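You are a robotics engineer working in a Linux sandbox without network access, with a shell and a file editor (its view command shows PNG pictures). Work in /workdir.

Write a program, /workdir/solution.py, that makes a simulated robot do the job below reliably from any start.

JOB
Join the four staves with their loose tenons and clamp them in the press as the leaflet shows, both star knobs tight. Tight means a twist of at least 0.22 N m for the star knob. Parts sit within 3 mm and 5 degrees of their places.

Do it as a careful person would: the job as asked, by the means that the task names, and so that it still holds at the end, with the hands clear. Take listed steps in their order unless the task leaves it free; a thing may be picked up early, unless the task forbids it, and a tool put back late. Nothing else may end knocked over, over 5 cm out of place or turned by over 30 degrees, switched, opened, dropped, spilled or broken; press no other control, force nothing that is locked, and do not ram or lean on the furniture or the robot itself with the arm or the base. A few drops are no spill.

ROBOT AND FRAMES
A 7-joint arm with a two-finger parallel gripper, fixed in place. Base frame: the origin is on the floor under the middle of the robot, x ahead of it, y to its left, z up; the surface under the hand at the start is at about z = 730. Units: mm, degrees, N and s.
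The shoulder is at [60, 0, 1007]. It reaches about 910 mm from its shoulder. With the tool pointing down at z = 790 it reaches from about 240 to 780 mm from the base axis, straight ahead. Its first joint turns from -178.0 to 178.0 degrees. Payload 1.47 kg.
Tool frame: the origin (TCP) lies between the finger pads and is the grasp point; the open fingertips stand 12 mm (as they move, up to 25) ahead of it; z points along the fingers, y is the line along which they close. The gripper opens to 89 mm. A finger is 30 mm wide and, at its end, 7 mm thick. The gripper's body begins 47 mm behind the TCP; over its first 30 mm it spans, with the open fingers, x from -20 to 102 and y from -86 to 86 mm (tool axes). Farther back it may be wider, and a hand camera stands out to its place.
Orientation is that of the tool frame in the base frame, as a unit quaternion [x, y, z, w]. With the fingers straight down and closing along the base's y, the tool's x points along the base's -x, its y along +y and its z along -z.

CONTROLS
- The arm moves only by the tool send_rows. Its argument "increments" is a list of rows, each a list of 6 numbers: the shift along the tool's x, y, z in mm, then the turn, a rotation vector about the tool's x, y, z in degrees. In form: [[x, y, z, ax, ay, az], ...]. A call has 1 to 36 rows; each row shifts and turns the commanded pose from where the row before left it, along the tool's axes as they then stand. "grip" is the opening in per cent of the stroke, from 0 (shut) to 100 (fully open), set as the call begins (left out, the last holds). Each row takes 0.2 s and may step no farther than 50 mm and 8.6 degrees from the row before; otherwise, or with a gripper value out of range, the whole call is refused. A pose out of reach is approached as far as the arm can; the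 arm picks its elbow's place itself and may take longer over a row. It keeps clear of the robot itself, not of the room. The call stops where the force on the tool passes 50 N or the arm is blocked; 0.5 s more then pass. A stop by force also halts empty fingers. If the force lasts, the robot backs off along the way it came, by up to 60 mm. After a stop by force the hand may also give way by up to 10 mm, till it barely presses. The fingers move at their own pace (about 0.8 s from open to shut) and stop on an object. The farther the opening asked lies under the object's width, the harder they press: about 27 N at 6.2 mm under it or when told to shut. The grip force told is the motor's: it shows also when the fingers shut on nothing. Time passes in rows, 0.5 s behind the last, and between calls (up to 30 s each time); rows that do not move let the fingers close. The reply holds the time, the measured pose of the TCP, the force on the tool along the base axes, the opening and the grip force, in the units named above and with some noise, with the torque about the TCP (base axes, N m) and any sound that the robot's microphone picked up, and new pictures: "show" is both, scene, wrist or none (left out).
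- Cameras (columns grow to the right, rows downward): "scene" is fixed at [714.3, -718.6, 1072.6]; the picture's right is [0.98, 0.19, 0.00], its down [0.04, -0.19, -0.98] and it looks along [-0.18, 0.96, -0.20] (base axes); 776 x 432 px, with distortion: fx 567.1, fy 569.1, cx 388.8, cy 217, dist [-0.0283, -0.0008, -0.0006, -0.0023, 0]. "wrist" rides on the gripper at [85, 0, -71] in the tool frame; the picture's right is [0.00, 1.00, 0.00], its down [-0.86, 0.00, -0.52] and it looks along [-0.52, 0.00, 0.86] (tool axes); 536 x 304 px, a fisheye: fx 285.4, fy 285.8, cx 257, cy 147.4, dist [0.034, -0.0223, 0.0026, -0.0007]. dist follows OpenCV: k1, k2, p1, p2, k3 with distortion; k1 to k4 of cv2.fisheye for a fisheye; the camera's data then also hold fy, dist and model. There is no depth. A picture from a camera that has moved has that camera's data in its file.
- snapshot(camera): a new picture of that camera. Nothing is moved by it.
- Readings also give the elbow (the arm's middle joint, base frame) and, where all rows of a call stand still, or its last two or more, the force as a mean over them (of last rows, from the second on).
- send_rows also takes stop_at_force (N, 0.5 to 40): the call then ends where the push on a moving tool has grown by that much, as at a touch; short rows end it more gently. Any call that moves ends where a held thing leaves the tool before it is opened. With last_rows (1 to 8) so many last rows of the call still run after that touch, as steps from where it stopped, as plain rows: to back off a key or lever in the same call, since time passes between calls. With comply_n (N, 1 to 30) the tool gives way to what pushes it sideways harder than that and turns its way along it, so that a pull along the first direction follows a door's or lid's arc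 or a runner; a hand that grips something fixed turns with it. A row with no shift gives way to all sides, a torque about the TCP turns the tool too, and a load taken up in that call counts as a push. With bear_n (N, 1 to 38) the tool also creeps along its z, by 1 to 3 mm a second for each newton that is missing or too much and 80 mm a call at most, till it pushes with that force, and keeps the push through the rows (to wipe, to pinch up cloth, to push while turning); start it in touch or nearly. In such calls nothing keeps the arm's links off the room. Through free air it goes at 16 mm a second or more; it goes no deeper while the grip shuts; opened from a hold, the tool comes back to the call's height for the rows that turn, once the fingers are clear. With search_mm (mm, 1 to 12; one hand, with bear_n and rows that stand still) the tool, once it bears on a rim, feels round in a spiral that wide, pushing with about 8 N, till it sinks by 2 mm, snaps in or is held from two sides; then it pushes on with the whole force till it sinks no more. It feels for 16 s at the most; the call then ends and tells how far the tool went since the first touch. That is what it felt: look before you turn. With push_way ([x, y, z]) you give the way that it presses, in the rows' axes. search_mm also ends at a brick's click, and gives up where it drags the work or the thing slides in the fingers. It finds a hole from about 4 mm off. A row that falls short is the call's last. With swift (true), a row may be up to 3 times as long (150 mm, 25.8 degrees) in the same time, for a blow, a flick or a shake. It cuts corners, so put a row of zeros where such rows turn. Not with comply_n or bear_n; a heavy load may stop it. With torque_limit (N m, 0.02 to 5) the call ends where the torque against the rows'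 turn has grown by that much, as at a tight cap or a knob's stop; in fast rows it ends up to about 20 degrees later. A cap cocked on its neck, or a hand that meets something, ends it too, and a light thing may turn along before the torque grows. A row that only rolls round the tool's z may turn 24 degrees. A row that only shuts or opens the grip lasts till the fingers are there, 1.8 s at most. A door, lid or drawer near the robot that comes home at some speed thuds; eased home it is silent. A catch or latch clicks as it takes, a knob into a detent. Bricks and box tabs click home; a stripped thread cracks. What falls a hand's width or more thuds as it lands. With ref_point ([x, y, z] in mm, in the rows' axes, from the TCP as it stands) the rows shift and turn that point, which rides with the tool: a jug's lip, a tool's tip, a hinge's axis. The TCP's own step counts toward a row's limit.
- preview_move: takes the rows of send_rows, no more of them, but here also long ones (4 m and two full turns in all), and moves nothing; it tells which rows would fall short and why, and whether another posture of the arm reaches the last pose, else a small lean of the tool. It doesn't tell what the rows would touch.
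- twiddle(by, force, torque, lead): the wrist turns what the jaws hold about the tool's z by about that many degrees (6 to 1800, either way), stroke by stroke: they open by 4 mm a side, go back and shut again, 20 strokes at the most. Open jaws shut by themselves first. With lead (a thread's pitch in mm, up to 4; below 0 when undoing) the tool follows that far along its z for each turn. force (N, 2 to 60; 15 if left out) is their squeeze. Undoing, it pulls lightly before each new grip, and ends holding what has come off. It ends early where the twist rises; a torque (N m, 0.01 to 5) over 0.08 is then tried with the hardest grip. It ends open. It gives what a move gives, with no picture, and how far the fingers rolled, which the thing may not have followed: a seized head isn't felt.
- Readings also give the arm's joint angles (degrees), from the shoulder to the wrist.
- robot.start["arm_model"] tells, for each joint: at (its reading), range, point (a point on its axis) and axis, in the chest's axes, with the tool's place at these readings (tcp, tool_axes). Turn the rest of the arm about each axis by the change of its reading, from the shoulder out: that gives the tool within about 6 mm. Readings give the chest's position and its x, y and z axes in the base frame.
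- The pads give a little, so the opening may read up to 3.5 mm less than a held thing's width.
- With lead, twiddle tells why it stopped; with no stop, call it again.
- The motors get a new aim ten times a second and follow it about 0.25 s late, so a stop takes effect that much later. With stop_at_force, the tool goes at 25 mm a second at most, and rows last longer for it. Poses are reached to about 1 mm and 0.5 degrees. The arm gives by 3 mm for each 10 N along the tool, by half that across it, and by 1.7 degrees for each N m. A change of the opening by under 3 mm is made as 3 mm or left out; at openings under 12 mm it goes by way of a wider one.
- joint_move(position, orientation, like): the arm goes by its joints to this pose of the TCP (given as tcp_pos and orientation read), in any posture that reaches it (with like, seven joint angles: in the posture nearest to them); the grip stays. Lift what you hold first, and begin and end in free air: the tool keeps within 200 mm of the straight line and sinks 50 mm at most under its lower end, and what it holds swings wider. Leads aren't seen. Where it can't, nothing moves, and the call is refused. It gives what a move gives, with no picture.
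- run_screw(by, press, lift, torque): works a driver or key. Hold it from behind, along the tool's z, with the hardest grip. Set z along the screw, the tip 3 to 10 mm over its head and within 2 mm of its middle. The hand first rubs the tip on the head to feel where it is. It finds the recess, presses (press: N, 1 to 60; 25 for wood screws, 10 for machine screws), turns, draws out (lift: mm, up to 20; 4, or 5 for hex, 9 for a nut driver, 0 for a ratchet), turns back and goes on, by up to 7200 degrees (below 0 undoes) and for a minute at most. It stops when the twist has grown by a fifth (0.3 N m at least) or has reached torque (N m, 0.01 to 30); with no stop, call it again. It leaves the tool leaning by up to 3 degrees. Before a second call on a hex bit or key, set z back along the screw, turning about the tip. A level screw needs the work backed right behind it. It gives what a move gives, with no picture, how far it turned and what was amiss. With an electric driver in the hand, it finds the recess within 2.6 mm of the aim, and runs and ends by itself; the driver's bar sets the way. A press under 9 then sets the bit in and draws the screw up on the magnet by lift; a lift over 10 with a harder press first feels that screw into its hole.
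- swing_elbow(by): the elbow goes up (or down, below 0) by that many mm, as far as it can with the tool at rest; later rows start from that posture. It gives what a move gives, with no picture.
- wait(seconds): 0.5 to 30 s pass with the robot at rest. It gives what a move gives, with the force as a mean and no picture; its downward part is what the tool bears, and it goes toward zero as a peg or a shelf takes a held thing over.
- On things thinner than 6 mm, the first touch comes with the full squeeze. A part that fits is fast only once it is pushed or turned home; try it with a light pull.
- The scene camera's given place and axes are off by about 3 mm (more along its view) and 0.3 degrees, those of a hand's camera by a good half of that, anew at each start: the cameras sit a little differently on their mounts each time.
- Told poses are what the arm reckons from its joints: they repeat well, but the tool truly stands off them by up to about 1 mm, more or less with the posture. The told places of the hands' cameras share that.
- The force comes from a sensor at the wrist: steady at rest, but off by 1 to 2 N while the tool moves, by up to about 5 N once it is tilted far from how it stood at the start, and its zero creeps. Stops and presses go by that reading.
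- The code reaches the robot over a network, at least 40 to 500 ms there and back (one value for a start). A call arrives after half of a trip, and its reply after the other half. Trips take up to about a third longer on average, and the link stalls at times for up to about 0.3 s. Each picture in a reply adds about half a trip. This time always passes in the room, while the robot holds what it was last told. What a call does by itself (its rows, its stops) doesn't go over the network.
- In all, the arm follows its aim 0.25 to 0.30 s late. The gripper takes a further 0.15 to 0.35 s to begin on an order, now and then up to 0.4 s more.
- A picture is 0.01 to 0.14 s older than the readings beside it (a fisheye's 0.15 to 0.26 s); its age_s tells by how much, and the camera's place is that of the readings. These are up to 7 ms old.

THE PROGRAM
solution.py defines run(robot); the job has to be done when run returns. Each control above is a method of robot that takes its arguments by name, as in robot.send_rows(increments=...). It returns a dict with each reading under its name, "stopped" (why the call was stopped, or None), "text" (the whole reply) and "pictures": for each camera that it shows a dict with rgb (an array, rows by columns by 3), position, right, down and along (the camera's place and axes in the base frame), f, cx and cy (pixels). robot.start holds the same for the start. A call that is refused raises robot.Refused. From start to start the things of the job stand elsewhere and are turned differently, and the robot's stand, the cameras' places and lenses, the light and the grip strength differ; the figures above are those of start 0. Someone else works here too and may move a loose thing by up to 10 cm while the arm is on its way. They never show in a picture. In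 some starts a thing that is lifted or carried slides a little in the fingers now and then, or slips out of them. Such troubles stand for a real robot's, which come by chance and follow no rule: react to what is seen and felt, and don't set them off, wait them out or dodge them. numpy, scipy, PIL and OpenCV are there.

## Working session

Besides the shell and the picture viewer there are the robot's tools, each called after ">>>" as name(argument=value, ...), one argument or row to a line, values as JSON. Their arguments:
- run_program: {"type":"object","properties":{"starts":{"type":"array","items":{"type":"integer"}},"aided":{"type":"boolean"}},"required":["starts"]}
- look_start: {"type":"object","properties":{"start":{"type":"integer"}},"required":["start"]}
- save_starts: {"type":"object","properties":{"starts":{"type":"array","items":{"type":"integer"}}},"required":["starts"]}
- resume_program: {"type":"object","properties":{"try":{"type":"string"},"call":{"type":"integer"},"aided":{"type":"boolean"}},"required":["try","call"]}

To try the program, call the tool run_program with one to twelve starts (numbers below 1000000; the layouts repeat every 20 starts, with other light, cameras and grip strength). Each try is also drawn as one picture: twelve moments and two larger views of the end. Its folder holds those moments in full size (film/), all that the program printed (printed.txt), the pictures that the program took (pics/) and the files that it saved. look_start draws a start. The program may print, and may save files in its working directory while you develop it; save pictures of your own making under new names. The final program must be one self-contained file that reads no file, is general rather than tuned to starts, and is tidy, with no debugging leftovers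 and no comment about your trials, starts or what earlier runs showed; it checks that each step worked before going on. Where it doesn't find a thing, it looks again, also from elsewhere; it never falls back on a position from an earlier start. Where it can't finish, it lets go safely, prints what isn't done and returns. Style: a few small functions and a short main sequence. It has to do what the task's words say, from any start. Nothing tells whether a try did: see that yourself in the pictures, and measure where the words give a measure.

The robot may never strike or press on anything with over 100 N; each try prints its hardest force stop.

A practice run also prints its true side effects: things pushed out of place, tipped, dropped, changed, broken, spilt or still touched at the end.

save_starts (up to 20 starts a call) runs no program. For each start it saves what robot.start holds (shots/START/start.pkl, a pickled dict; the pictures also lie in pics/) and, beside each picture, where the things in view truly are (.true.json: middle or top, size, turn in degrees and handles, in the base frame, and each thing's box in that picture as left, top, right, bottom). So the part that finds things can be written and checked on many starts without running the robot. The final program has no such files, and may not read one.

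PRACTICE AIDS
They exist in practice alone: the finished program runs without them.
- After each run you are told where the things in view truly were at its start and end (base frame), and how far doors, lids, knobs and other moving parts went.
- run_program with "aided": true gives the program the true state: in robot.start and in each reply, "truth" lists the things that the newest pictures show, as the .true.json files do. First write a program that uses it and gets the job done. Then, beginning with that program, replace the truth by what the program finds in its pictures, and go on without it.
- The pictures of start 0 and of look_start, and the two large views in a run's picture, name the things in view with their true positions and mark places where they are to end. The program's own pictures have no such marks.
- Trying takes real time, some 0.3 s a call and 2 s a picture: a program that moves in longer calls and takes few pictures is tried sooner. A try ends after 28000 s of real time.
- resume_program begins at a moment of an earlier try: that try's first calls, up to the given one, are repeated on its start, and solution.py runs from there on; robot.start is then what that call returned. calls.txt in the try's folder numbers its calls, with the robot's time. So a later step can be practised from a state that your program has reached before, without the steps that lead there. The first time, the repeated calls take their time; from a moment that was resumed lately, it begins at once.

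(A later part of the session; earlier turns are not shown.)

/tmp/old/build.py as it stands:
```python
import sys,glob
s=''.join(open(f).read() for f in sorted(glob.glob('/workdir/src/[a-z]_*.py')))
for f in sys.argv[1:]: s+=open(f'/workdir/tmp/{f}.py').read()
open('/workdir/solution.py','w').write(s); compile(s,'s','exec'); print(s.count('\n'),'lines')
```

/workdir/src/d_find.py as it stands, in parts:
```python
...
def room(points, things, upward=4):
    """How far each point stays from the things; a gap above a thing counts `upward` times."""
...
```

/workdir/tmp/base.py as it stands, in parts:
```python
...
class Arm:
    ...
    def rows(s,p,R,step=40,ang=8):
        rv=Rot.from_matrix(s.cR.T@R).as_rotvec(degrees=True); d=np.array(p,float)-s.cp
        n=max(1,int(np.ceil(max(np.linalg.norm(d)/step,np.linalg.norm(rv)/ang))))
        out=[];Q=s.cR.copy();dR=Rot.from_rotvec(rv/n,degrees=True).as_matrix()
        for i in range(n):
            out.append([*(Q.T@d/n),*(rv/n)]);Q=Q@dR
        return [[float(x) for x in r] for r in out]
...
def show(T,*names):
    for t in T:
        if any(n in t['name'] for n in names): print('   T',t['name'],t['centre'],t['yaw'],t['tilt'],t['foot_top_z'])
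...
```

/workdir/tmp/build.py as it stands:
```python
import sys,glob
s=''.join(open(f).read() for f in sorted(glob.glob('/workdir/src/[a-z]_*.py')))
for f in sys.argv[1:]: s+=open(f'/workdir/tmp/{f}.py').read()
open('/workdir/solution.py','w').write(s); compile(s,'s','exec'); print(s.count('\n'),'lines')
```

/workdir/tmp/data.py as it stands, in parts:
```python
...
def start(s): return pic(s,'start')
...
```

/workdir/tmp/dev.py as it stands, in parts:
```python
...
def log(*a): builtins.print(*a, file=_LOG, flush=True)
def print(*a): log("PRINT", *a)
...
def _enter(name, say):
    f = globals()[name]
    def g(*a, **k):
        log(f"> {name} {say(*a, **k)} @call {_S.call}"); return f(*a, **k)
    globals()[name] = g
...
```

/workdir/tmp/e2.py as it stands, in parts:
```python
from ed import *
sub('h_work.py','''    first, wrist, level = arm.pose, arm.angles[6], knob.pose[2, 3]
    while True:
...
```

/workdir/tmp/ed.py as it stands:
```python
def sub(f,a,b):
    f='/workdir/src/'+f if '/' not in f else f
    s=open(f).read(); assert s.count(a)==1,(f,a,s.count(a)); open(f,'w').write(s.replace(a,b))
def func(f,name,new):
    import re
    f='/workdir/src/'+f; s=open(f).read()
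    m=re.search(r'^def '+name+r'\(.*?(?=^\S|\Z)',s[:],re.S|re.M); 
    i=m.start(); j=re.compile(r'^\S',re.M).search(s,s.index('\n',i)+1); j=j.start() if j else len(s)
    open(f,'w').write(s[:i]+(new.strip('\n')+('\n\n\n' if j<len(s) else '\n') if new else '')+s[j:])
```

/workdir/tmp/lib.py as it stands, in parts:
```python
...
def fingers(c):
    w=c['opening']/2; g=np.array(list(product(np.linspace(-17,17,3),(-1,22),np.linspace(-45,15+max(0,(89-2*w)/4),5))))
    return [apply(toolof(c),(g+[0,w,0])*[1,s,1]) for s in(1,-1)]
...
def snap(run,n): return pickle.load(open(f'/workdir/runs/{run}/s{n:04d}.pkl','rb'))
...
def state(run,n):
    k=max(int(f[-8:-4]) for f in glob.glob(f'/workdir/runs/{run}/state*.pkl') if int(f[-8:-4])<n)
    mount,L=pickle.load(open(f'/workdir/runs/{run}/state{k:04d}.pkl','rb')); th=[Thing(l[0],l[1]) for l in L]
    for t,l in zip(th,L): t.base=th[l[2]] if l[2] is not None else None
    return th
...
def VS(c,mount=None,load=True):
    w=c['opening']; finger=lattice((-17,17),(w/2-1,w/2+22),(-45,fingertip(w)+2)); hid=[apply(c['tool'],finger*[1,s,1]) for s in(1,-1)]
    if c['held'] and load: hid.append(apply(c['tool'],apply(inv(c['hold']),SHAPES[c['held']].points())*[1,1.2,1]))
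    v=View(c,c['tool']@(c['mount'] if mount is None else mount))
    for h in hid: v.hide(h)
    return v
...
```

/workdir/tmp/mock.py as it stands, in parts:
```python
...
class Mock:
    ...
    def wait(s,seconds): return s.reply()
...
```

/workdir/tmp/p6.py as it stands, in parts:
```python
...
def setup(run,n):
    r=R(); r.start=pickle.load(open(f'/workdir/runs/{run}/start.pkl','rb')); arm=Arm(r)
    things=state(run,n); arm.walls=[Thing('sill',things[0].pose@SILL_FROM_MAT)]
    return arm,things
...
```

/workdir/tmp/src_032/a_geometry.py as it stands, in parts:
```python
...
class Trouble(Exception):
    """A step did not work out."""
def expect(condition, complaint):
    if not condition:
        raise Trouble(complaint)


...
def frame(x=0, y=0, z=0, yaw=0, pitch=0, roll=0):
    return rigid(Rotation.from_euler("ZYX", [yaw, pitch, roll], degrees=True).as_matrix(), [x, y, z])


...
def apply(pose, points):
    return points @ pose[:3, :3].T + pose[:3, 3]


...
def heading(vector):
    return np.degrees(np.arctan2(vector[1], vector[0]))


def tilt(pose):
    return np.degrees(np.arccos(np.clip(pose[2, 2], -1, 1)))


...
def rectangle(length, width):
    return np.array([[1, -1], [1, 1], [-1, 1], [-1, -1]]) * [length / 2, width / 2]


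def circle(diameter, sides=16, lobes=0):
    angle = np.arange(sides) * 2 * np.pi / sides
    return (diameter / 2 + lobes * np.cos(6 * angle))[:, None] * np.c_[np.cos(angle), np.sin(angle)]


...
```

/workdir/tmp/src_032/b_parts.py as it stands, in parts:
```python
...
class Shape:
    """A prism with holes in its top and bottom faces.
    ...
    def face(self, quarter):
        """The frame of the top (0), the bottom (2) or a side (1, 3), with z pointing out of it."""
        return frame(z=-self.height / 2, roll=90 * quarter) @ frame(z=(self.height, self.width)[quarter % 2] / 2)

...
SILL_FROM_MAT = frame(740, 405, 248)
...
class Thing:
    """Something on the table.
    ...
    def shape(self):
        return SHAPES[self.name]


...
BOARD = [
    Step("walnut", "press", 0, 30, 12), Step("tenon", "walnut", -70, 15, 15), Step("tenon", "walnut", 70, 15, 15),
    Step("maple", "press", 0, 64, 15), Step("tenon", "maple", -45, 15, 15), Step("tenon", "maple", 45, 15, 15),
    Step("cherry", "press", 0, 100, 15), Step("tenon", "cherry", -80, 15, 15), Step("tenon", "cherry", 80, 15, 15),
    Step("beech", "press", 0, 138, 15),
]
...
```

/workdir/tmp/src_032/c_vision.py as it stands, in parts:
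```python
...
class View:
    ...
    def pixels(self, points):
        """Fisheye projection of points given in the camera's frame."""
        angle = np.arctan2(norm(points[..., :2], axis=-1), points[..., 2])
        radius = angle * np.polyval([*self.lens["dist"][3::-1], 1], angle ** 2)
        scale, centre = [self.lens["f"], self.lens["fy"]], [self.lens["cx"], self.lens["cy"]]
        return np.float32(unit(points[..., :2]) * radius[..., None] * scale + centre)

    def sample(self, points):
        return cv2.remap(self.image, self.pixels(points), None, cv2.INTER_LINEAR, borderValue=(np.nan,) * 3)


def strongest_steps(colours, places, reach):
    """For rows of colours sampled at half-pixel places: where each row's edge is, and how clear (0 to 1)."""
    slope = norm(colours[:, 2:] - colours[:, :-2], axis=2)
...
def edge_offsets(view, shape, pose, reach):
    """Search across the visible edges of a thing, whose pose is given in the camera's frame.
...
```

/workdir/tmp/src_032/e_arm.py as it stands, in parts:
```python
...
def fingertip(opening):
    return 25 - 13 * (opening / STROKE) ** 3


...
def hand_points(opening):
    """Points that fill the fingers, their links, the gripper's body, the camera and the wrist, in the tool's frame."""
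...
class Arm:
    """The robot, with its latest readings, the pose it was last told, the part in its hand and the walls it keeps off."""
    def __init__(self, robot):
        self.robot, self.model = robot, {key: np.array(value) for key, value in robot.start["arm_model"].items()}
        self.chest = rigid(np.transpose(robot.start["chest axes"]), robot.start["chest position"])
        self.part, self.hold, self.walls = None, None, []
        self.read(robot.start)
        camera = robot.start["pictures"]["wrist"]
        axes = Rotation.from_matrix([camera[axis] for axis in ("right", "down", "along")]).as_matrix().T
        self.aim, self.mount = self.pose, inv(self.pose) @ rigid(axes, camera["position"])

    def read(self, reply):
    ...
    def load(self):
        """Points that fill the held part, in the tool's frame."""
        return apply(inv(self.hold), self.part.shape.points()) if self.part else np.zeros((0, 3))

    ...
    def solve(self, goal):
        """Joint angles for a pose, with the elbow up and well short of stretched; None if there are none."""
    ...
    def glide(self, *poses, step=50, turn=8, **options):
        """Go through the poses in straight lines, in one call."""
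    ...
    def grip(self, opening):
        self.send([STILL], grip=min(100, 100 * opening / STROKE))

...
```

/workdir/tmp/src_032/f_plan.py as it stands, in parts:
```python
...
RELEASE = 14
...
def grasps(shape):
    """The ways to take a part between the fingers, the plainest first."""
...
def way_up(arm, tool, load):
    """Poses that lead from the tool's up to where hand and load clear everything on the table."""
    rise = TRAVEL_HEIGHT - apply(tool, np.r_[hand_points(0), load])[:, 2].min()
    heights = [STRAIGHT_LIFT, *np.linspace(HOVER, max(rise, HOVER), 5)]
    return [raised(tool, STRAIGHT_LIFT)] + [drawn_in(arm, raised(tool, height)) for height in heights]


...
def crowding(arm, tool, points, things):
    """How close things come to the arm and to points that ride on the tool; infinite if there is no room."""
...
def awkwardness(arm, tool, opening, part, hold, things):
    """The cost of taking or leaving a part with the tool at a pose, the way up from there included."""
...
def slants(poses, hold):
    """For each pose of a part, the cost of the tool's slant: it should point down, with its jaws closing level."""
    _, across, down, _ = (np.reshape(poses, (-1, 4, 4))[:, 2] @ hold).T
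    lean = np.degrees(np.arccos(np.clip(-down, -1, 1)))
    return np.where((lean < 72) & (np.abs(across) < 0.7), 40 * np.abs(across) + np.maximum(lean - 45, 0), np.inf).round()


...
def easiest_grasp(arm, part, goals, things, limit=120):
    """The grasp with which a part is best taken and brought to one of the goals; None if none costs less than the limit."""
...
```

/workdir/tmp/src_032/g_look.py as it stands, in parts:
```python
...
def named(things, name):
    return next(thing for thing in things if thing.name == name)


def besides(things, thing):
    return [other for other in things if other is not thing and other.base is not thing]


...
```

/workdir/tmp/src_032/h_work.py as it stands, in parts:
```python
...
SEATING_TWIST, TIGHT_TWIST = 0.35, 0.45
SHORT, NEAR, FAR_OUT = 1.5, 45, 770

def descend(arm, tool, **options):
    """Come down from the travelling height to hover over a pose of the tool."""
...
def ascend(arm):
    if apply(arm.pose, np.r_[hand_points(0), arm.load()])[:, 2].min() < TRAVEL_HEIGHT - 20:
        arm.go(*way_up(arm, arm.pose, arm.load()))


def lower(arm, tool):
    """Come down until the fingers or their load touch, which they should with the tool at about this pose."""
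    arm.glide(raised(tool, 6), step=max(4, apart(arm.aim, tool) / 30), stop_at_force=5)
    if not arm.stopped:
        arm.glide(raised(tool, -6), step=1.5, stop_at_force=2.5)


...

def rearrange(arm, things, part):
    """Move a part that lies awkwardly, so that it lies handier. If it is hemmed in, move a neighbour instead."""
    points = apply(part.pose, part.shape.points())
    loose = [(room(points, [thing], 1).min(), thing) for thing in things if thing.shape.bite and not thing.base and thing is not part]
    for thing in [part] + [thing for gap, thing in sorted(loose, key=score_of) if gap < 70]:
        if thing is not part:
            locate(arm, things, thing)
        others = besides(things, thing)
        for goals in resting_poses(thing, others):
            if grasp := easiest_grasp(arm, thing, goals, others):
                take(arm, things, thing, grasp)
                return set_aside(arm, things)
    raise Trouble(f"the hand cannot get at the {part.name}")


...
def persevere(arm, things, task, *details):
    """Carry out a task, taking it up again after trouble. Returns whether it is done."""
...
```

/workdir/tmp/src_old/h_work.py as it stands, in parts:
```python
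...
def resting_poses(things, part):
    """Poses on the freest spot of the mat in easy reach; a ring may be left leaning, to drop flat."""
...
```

```bash
cd /workdir/tmp; cat > r6.py <<'E'
from p6 import *
run='032_start491'
arm,things=setup(run,480); part=[t for t in things if t.name=='tenon' and not t.base][0]; print(part.pose[:3,3],tilt(part.pose))
others=besides(things,part); rows=[]
for g in grasps(part.shape):
    hold=g.face@g.hold; tool=part.pose@hold
    if slants(part.pose,hold)[0]==np.inf: continue
    a=arm.solve(tool); P=apply(tool,hand_points(g.opening))
    gaps={t.name:room(P,[t]).min() for t in others[1:]}; k=min(gaps,key=gaps.get)
    rows.append((gaps[k],k,round(180-tilt(g.hold)),round(heading(tool[:,2])),round(heading(tool[:,0])),g.width,g.opening,round(g.cost),a is not None,awkwardness(arm,tool,g.opening,part,hold,others)))
for r in sorted(rows,key=lambda r:-r[0])[:14]: print(np.round(r[0],1),*r[1:])
E
python r6.py; f=../runs/032_start491/log.txt; grep -n "PRINT\|^find\|^====" $f | sed -n '/slipped/,$p' | head -12 | cut -c1-100;  n=$(grep -n "PRINT OpenCV" ../runs/032_start487/log.txt | cut -d: -f1); sed -n $((n-4)),$((n))p ../runs/032_start487/log.txt | cut -c1-140; grep -n "^ *2[3-9][0-9] snap" $f | head -20 | tr '\n' ' '
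```

```text
[572.51 -10.85 742.99] 89.99999527074499
2.4 press 55 156 156 30.0 41.0 69 False inf
1.2 press 55 156 156 30.0 52.0 65 False inf
0.6 press 45 156 156 30.0 41.0 66 True inf
0.5 press 32 156 156 30.0 41.0 63 True inf
0.0 press 0 94 -24 30.0 52.0 0 True inf
0.0 press 0 94 66 20.0 42.0 0 True inf
0.0 press 0 94 156 30.0 52.0 0 True inf
0.0 press 0 94 -114 20.0 42.0 0 True inf
0.0 press 8 -24 -24 30.0 52.0 2 True inf
0.0 press 8 156 -24 30.0 52.0 2 True inf
0.0 press 8 66 66 20.0 42.0 2 True inf
0.0 press 8 -114 66 20.0 42.0 2 True inf
0.0 press 8 156 156 30.0 52.0 2 True inf
0.0 press 8 -24 156 30.0 52.0 2 True inf
309:PRINT the tenon slipped out of the fingers
318:find: tenon met 0.32 [ 479.  -220.1  785. ] y14.5 t90.0 T[505.0, -129.0, 812.0] y-90.0 t0 d(loca
325:find: tenon met 0.26 [ 547.1 -195.2  785. ] y29.5 t90.0 T[505.0, -129.0, 812.0] y-90.0 t0 d(loca
359:find: tenon met 0.38 [572.8 -10.9 743. ] y156.3 t90.0 T[567.0, -24.0, 743.0] y-24.0 t90 d(local)
366:find: tenon met 0.48 [573.2 -11.5 743. ] y156.0 t90.0 T[567.0, -24.0, 743.0] y-24.0 t90 d(local)
400:find: tenon met 0.42 [573.  -11.5 743. ] y156.3 t90.0 T[567.0, -24.0, 743.0] y-24.0 t90 d(local)
407:find: tenon met 0.49 [572.9 -11.2 743. ] y156.0 t90.0 T[567.0, -24.0, 743.0] y-24.0 t90 d(local)
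411:PRINT the hand cannot get at the tenon
423:PRINT the hand cannot get at the tenon
466:==== assemble (Step(part='cherry', landmark='press', x=0, z=100, depth=15),) @call 360
509:==== assemble (Step(part='tenon', landmark='cherry', x=-80, z=15, depth=15),) @call 392
552:==== assemble (Step(part='tenon', landmark='cherry', x=80, z=15, depth=15),) @call 424
find: walnut met 0.79 [256.9 235.7 782.1] y-88.5 t0.0 T[256.0, 236.0, 761.0] y91.0 t0 d(local)[-0.3 -0.9 -0.1] (11.1s)
find: maple met 0.72 [307.5 456.1 774.1] y-82.8 t0.0 T[308.0, 456.0, 757.0] y97.0 t0 d(local)[ 0.2  0.4 -0.1] (10.2s)
find: cherry met 0.69 [531.9 452.2 776.1] y86.3 t0.0 T[533.0, 451.0, 758.0] y-94.0 t0 d(local)[-1.1 -1.2 -0.1] (8.8s)
find: bar met 0.77 [315.   84.5 762.1] y-85.1 t0.0 T[315.0, 86.0, 751.0] y95.0 t0 d(local)[-1.4  0.1 -0.1] (5.4s)
PRINT OpenCV(4.12.0) /io/opencv/modules/imgproc/src/imgwarp.cpp:1703: error: (-215:Assertion failed) !_map1.empty() in function 'remap'
314:  235 snap 317:  238 snap 321:  241 snap 324:  244 snap 328:  247 snap 331:  250 snap 334:  253 snap 337:  256 snap 340:  259 snap 343:  262 snap 346:  265 snap 349:  268 snap 352:  271 snap 355:  274 snap 358:  277 snap 362:  280 snap 365:  283 snap 369:  286 snap 372:  289 snap 375:  292 snap 
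```

```bash
cd /workdir/tmp; cat > e5.py <<'E'
from ed import *
sub('h_work.py','''def rearrange(arm, things, part):
    """Move a part that lies awkwardly, so that it lies handier. If it is hemmed in, move a neighbour instead."""
''','''def drag_clear(arm, things, part):
    """Draw a small part away from what hems it in, under the tips of the shut fingers."""
    others, points = besides(things, part), apply(part.pose, part.shape.points())
    way = max((frame(*shift) for shift in circle(2 * DRAG, 24)),
              key=lambda way: room(np.linspace(points, apply(way, points), 4)[1:].reshape(-1, 3), others[1:], 1).min())
    tools = [frame(*points.mean(0)[:2], points[:, 2].max(), yaw, 180 + lean) @ frame(15 * np.sign(lean), 0, -fingertip(0))
             for lean in (10, -10, 25, -25) for yaw in range(0, 360, 15)]
    costs = [crowding(arm, way @ tool, hand_points(0), others) + awkwardness(arm, tool, 0, part, inv(part.pose) @ tool, others)
             for tool in tools]
    expect(not part.shape.long and min(costs) < np.inf, f"the hand cannot get at the {part.name}")
    tool = tools[np.argmin(costs)]
    descend(arm, tool, grip=0)
    lower(arm, tool)
    arm.glide(way @ arm.pose, step=2, bear_n=4, push_way=(-arm.pose[2, :3]).tolist())
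    arm.aim, part.pose = arm.pose, way @ part.pose
    ascend(arm)
    arm.grip(RELEASE)


def rearrange(arm, things, part):
    """Move a part that lies awkwardly, so that it lies handier. If it is hemmed in, move a neighbour, or else drag it."""
''')
sub('h_work.py','''    raise Trouble(f"the hand cannot get at the {part.name}")
''','''    drag_clear(arm, things, part)
''')
sub('h_work.py','SHORT, NEAR, FAR_OUT = 1.5, 45, 770','SHORT, DRAG, NEAR, FAR_OUT = 1.5, 25, 45, 770')
sub('c_vision.py','''    def sample(self, points):
        return cv2.remap(self.image, self.pixels(points), None, cv2.INTER_LINEAR, borderValue=(np.nan,) * 3)
''','''    def sample(self, points):
        """The colours at a grid of points given in the camera's frame; nan where they do not show."""
        if not points.size:
            return points
        return cv2.remap(self.image, self.pixels(points), None, cv2.INTER_LINEAR, borderValue=(np.nan,) * 3)
''')
E
python e5.py; cat > r7.py <<'E'
from p6 import *
import lib
arm,things=setup('032_start491',480); part=[t for t in things if t.name=='tenon' and not t.base][0]; P0=part.pose.copy()
class Stop(Exception): pass
def d(arm,tool,**k): print('  tool',tool[:3,3],'lean',round(180-tilt(tool)),'cam',round(heading(tool[:,0]))); raise Stop
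lib.descend=d
for dx,yaw in((-11,24),(0,0),(10,0),(25,0),(25,30),(25,60),(25,-30),(25,-60),(15,24)):
    mid=apply(P0,np.array([0,0,-15.])); part.pose=frame(*mid+[dx,0,0],yaw)@frame(*-mid)@P0; others=besides(things,part); t0=time.time()
    g=next((g for goals in resting_poses(part,others) if (g:=easiest_grasp(arm,part,goals,others))),None)
    print(dx,yaw,g and (round(g.cost),round(180-tilt(g.hold)),g.width),round(time.time()-t0))
    if not g:
        try: drag_clear(arm,things,part)
        except (Stop,Trouble) as e: print('  ',repr(e))
c=snap('032_start491',289); print(edge_offsets(VS(c),Shape(rectangle(10,10),5,(0,0,0),extras=[((0,0,0),(500,500,500))]),frame(0,0,100),3)[2].shape)
E
python r7.py
```

```text
-11 24 None 3
   Trouble('the hand cannot get at the tenon')
0 0 None 3
   Trouble('the hand cannot get at the tenon')
10 0 (6, 8, np.float64(30.0)) 8
25 0 (26, 45, np.float64(20.0)) 3
25 30 (0, 0, np.float64(20.0)) 10
25 60 (0, 0, np.float64(30.0)) 5
25 -30 (0, 0, np.float64(20.0)) 4
25 -60 (4, 0, np.float64(30.0)) 9
15 24 (0, 0, np.float64(30.0)) 3
(0, 12)
```

```bash
cd /workdir/tmp; cat > r8.py <<'E'
from p6 import *
arm,things=setup('032_start491',480); part=[t for t in things if t.name=='tenon' and not t.base][0]
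others, points = besides(things, part), apply(part.pose, part.shape.points())
print(points.mean(0),points[:,2].max(),[(t.name,t.pose[:3,3].round()) for t in others if t.name in('press','leaflet','mat')])
for lean in (0.1,10,-10,25,-25):
  for yaw in (0,15,165,180,195,345):
    tool=frame(*points.mean(0)[:2], points[:, 2].max(), yaw, 180 + lean) @ frame(15 * np.sign(lean), 0, -fingertip(0))
    P=apply(tool,hand_points(0)); gaps={t.name:room(P,[t]).min() for t in others}; k=min(gaps,key=gaps.get)
    if gaps[k]>0: print(lean,yaw,'cam',round(heading(tool[:,0])),k,round(gaps[k],1),arm.solve(tool) is not None,crowding(arm,tool,hand_points(0),others),[round(crowding(arm,w,hand_points(0),others),1) for w in way_up(arm,tool,np.zeros((0,3)))])
E
python r8.py
```

```text
[566.38 -24.8  742.99] 745.9894381601756 [('mat', array([455., -60., 740.])), ('leaflet', array([721., 206., 871.])), ('press', array([504., -60., 782.]))]
0.1 165 cam -15 cherry 8.6 True 0.5032278332676139 [np.float64(0.2), np.float64(0.2), 0.0, 0.0, 0.0, 0.0, 0.0]
0.1 180 cam 0 cherry 11.8 True 0.0 [0.0, 0.0, 0.0, 0.0, 0.0, 0.0, 0.0]
0.1 195 cam 15 cherry 8.6 True 0.49795692397462643 [np.float64(0.2), np.float64(0.2), 0.0, 0.0, 0.0, 0.0, 0.0]
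-10 0 cam 180 maple 0.6 False inf [inf, inf, inf, inf, inf, inf, inf]
```

```bash
cd /workdir/tmp; cat > e6.py <<'E'
from ed import *
sub('h_work.py','''    tools = [frame(*points.mean(0)[:2], points[:, 2].max(), yaw, 180 + lean) @ frame(15 * np.sign(lean), 0, -fingertip(0))
             for lean in (10, -10, 25, -25) for yaw in range(0, 360, 15)]
''','''    tools = [frame(*points.mean(0)[:2], points[:, 2].max() + fingertip(0), yaw, 180) @ frame(shift)
             for shift in (0, 10, -10, 17) for yaw in range(0, 360, 15)]
''')
E
python e6.py; python r7.py | head -5
python - <<'E'
import pickle,glob
f=sorted(glob.glob('/workdir/runs/032_start491/state*.pkl'))[-1]; print(f)
st=pickle.load(open(f,'rb'))
import sys; sys.path.insert(0,'/workdir/tmp')
from lib import *
th=state('032_start491',480); c=snap('032_start491',289)
L=[(t.name,t.pose.round(4).tolist(),th.index(t.base) if t.base else None) for t in th]
open('/workdir/tmp/x7.py','w').write(f'''
_L={L!r}
_M={c['mount'].tolist()!r}
def _go(robot):
    robot.start.setdefault("pictures", {{}})
    arm = Arm(robot); arm.mount = np.array(_M)
    things = [Thing(n, np.array(p)) for n, p, b in _L]
    for t, (n, p, b) in zip(things, _L): t.base = things[b] if b is not None else None
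    arm.walls = [Thing("sill", things[0].pose @ SILL_FROM_MAT)]
    done = persevere(arm, things, assemble, BOARD[7 if _L[0] and _FIRST else 8])
    builtins.print("done", done)
_FIRST = {not any(t.name=='tenon' and t.base and t.base.name=='press' and t.pose[2,3]>890 and apply(inv(named(th,'cherry').pose),t.pose[:3,3])[0]<0 for t in th)}
_run0 = _go
''')
print([(t.name,t.pose[:3,3].round(),t.base and t.base.name) for t in th if t.name=='tenon'], 'arm_model' in pickle.load(open('/workdir/runs/032_start491/start.pkl','rb')))
E
tail -3 x7.py | cut -c1-200; cd ..; python tmp/build.py dev x7; sed -n 289p runs/032_start491/calls.txt; grep -c arm_model runs/028_start460/* 2>/dev/null | head -3
```

```text
-11 24 None 2
  tool [572.48 -24.82 770.99] lean 0 cam 0
   Stop()
0 0 None 3
  tool [581.11 -33.3  770.99] lean 0 cam -30
/workdir/runs/032_start491/state0424.pkl
[('tenon', array([504.,  10., 827.]), 'press'), ('tenon', array([ 503., -129.,  827.]), 'press'), ('tenon', array([504., -14., 861.]), 'press'), ('tenon', array([573., -11., 743.]), None), ('tenon', array([ 504., -104.,  861.]), 'press'), ('tenon', array([504.,  20., 897.]), 'press')] True
    builtins.print("done", done)
_FIRST = False
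_run0 = _go
1464 lines
289 471.7 s snapshot
runs/028_start460/calls.txt:0
runs/028_start460/film:0
runs/028_start460/film.png:0
```

```bash
cd /workdir/tmp; python - <<'E'
import pickle,numpy as np
st=pickle.load(open('/workdir/runs/032_start491/start.pkl','rb'))
keep={k:(np.array(st[k]).tolist() if k!='arm_model' else {a:np.array(b).tolist() for a,b in st[k].items()}) for k in('arm_model','chest axes','chest position')}
s=open('x7.py').read().replace('    robot.start.setdefault("pictures", {})\n',f'    robot.start = {{**robot._r.wait(seconds=0.5), **{keep!r}, "pictures": robot._r.snapshot(camera="wrist")["pictures"]}}\n')
open('x7.py','w').write(s)
E
cd ..; python tmp/build.py dev x7; tail -4 runs/032_start491/calls.txt; tail -22 runs/032_start491/log.txt | head -8 | cut -c1-120; grep "^====" runs/032_start491/log.txt | tail -2
```

```text
1464 lines
469 754.2 s snapshot
470 756.2 s joint_move
471 757.4 s wait
472 757.5 s snapshot
  470 join  t756 [560.9, -109.8, 1054.7] e[0.  0.1 0.5] F[-0.8, -0.4, -1.3] M[0.16, -0.13, -0.07] op20.0 J3 -0.6 J7 -108
  471 wait  t757 [560.8, -110.0, 1054.7] e[-0.1 -0.1  0.5] F[-1.0, -0.6, -1.2] M[0.18, -0.15, -0.09] op20.0 J3 -0.6 J7 -
  472 snap
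refit: tenon met 0.73 [572.5 -10.8 743. ] y157.0 t90.0 moved [ 0.1 -0.  -0.1 -0. ] T[567.0, -24.0, 743.0] y-24.0 t90 d(l
easiest_grasp: None (0.6s)
easiest_grasp: None (0.7s)
easiest_grasp: None (2.5s)
PRINT the hand cannot get at the tenon
==== assemble (Step(part='tenon', landmark='cherry', x=-80, z=15, depth=15),) @call 392
==== assemble (Step(part='tenon', landmark='cherry', x=80, z=15, depth=15),) @call 424
```

>>> resume_program(
  try="032_start491",
  call=471,
  aided=true,
)

```text
start 491: the program ran to its end; ended at 1144 s after 220 calls; force stops 0; side effects: none; picture: runs/033_start491/film.png
truly, at the start (base frame, mm): walnut stave middle [467.0, 227.0, 761.0], turned -93.0 degrees; loose tenon middle [516.0, -305.0, 760.0], turned -90.0 degrees; loose tenon middle [516.0, -355.0, 760.0], turned -90.0 degrees; maple stave middle [315.0, 275.0, 757.0], turned -90.0 degrees; loose tenon middle [516.0, -405.0, 760.0], turned -90.0 degrees; loose tenon middle [564.0, -305.0, 760.0], turned -90.0 degrees; cherry stave middle [565.0, 245.0, 758.0], turned -90.0 degrees; loose tenon middle [564.0, -355.0, 760.0], turned -90.0 degrees; loose tenon middle [564.0, -405.0, 760.0], turned -90.0 degrees; beech stave middle [405.0, 333.0, 759.0], turned -81.0 degrees; clamp bar middle [312.0, -288.0, 751.0], turned 102.0 degrees; nylon spacer middle [443.0, -249.0, 745.0], turned 71.0 degrees; nylon spacer middle [463.0, -293.0, 745.0], turned -91.0 degrees; star knob middle [421.0, -458.0, 752.0], turned -60.0 degrees; star knob middle [731.0, -464.0, 741.0], turned 92.0 degrees; panel press middle [505.0, -60.0, 854.0], turned -90.0 degrees
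truly, at the end (base frame, mm): walnut stave middle [505.0, -59.0, 791.0], turned 90.0 degrees; maple stave middle [505.0, -59.0, 829.0], turned -90.0 degrees; cherry stave middle [505.0, -59.0, 864.0], turned -90.0 degrees; loose tenon middle [505.0, -139.0, 882.0], turned -90.0 degrees; loose tenon middle [504.0, 21.0, 882.0], turned -90.0 degrees; beech stave middle [405.0, 333.0, 759.0], turned -81.0 degrees; clamp bar middle [312.0, -288.0, 751.0], turned 102.0 degrees; nylon spacer middle [443.0, -249.0, 745.0], turned 71.0 degrees; nylon spacer middle [463.0, -293.0, 745.0], turned -91.0 degrees; star knob middle [421.0, -458.0, 752.0], turned -60.0 degrees; star knob middle [731.0, -464.0, 741.0], turned 92.0 degrees; panel press middle [505.0, -60.0, 854.0], turned -90.0 degrees; striped board parts board middle [455.0, -60.0, 735.0], turned -90.0 degrees; tenon block middle [540.0, -355.0, 749.0], turned -90.0 degrees
done True
```

```bash
cd /workdir; grep -n "bear_n\|PRINT\|^find\|easiest\|^> " runs/033_start491/log.txt | cut -c1-175 | head -50
```

```text
2:> locate tenon @call 0
10:easiest_grasp: None (0.7s)
11:easiest_grasp: None (0.8s)
12:easiest_grasp: None (2.9s)
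17:  11 send14 {'bear_n': 4} t788 [607.1, -33.1, 764.6] e[ 1.3  0.1 -6. ] F[-1.1, -0.6, 2.3] M[0.06, 0.03, -0.02] op0.0 J3 -1.0 J7 25.8 
20:> locate tenon @call 13
28:find: tenon met 0.51 [583.3  -9.8 743. ] y156.3 t90.0 T[577.0, -23.0, 743.0] y-24.0 t90 d(local)[0.4 0.  0.4] (0.2s)
35:find: tenon met 0.51 [583.2  -9.6 743. ] y157.4 t90.0 T[577.0, -23.0, 743.0] y-24.0 t90 d(local)[0.6 0.  0.3] (0.2s)
66:find: tenon met 0.46 [583.1  -9.6 743. ] y157.7 t90.0 T[577.0, -23.0, 743.0] y-24.0 t90 d(local)[0.6 0.  0.3] (4.3s)
73:find: tenon met 0.50 [582.4  -9.6 743. ] y157.5 t90.0 T[577.0, -23.0, 743.0] y-24.0 t90 d(local)[-0.2  0.   0.6] (0.2s)
107:find: tenon met 0.46 [583.1  -9.6 743. ] y157.0 t90.0 T[577.0, -23.0, 743.0] y-24.0 t90 d(local)[0.3 0.  0.3] (6.3s)
114:find: tenon met 0.53 [583.   -9.9 743. ] y157.4 t90.0 T[577.0, -23.0, 743.0] y-24.0 t90 d(local)[0.5 0.  0.6] (0.2s)
115:easiest_grasp: None (0.8s)
116:easiest_grasp: None (1.0s)
117:easiest_grasp: cost 6.0 face [ 0.  1. -0.] lean 8 at [-0.9  0.  21.4] open 41 (5.3s)
123:find: tenon met 0.92 [582.8  -9.3 743. ] y156.7 t90.0 T[577.0, -23.0, 743.0] y-24.0 t90 d(local)[-0.1  0.   0.2] (0.2s)
131:> set_aside  @call 110
139:> locate tenon @call 117
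147:easiest_grasp: None (3.6s)
148:easiest_grasp: cost 22.5 face [ 0.  1. -0.] lean 45 at [16.   0.  23.2] open 42 (4.4s)
154:find: tenon met 0.95 [528.3 305.3 743. ] y-0.2 t90.0 T[529.0, 320.0, 743.0] y0.0 t90 d(local)[0.7 0.  0.3] (0.2s)
162:PRINT the tenon slipped out of the fingers
164:> locate tenon @call 134
172:find: tenon met 0.40 [633.1 208.7 733. ] y172.4 t90.0 T[635.0, 194.0, 733.0] y3.0 t90 d(local)[-3.8  0.   0.7] (0.2s)
179:find: tenon met 0.71 [634.2 179.2 733. ] y0.1 t90.0 T[635.0, 194.0, 733.0] y3.0 t90 d(local)[0.9 0.  0.2] (0.2s)
180:easiest_grasp: None (0.6s)
181:easiest_grasp: None (0.7s)
182:easiest_grasp: cost 11.2 face [ 0.  1. -0.] lean 45 at [ 6.7  0.  22.9] open 52 (3.0s)
188:find: tenon met 0.82 [635.  178.8 733. ] y2.7 t90.0 T[635.0, 194.0, 733.0] y3.0 t90 d(local)[ 0.7  0.  -0.2] (0.2s)
196:> set_aside  @call 156
204:> locate tenon @call 163
212:easiest_grasp: None (3.8s)
213:easiest_grasp: cost 22.5 face [ 0.  1. -0.] lean 45 at [16.   0.  23.2] open 42 (4.7s)
219:find: tenon met 0.96 [541.4 312.3 743. ] y59.9 t90.0 T[529.0, 320.0, 743.0] y60.0 t90 d(local)[0.5 0.  0.4] (0.2s)
227:> set_aside  @call 179
235:> locate tenon @call 186
243:easiest_grasp: cost 0.0 face [ 0. -0. -1.] lean 0 at [-0.   0.  12.5] open 28 (0.2s)
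263:> seat tenon tool goal [ 505.1 -139.5  909.4] @call 208
```

```bash
cd /workdir/tmp; cat > e7.py <<'E'
from ed import *
func('h_work.py','drag_clear','''
def drag_clear(arm, things, part):
    """Draw a small part away from what hems it in, under the tips of the shut fingers."""
    others, points = besides(things, part), apply(part.pose, part.shape.points())
    way = max((frame(*shift) for shift in circle(2 * DRAG, 24)),
              key=lambda way: room(np.linspace(points, apply(way, points), 4)[1:].reshape(-1, 3), others[1:], 1).min())
    options = []
    for shift, yaw in product((0, 10, -10, 17), range(0, 360, 15)):
        tool = frame(*points.mean(0)[:2], points[:, 2].max() + fingertip(0), yaw, 180) @ frame(shift)
        cost = awkwardness(arm, tool, 0, part, inv(part.pose) @ tool, others) + crowding(arm, way @ tool, hand_points(0), others)
        options.append((cost + abs(shift), tool))
    cost, tool = min(options, key=score_of)
    expect(cost < np.inf and not part.shape.long, f"the hand cannot get at the {part.name}")
    descend(arm, tool, grip=0)
    lower(arm, tool)
    arm.glide(way @ arm.pose, step=2, bear_n=4, push_way=(-arm.pose[2, :3]).tolist())
    arm.aim, part.pose = arm.pose, way @ part.pose
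    ascend(arm)
    arm.grip(RELEASE)
''')
E
python e7.py; python r7.py | head -5
sed -e 's/^_todo = .*/_todo = {_rng.choice(["walnut", "maple", "cherry", "beech", "beech"]), "tenon", _rng.choice(["knob", "knob", "spacer", "bar"]), _rng.choice(["knob", "spacer", "cherry", "maple"])}/' x4.py > x8.py; cat >> x8.py <<'E'
def run_down(arm, things, step): raise KeyboardInterrupt
_run1 = run
def run(robot):
    try: _run1(robot)
    except KeyboardInterrupt: log("END")
_enter("drag_clear", lambda arm, things, part: part.name)
E
cd ..; python tmp/build.py dev x8; rm -rf tmp/src_034; cp -r src tmp/src_034
```

```text
-11 24 None 5
  tool [572.48 -24.82 770.99] lean 0 cam 0
   Stop()
0 0 None 5
  tool [575.04 -29.8  770.99] lean 0 cam -30
1486 lines
```

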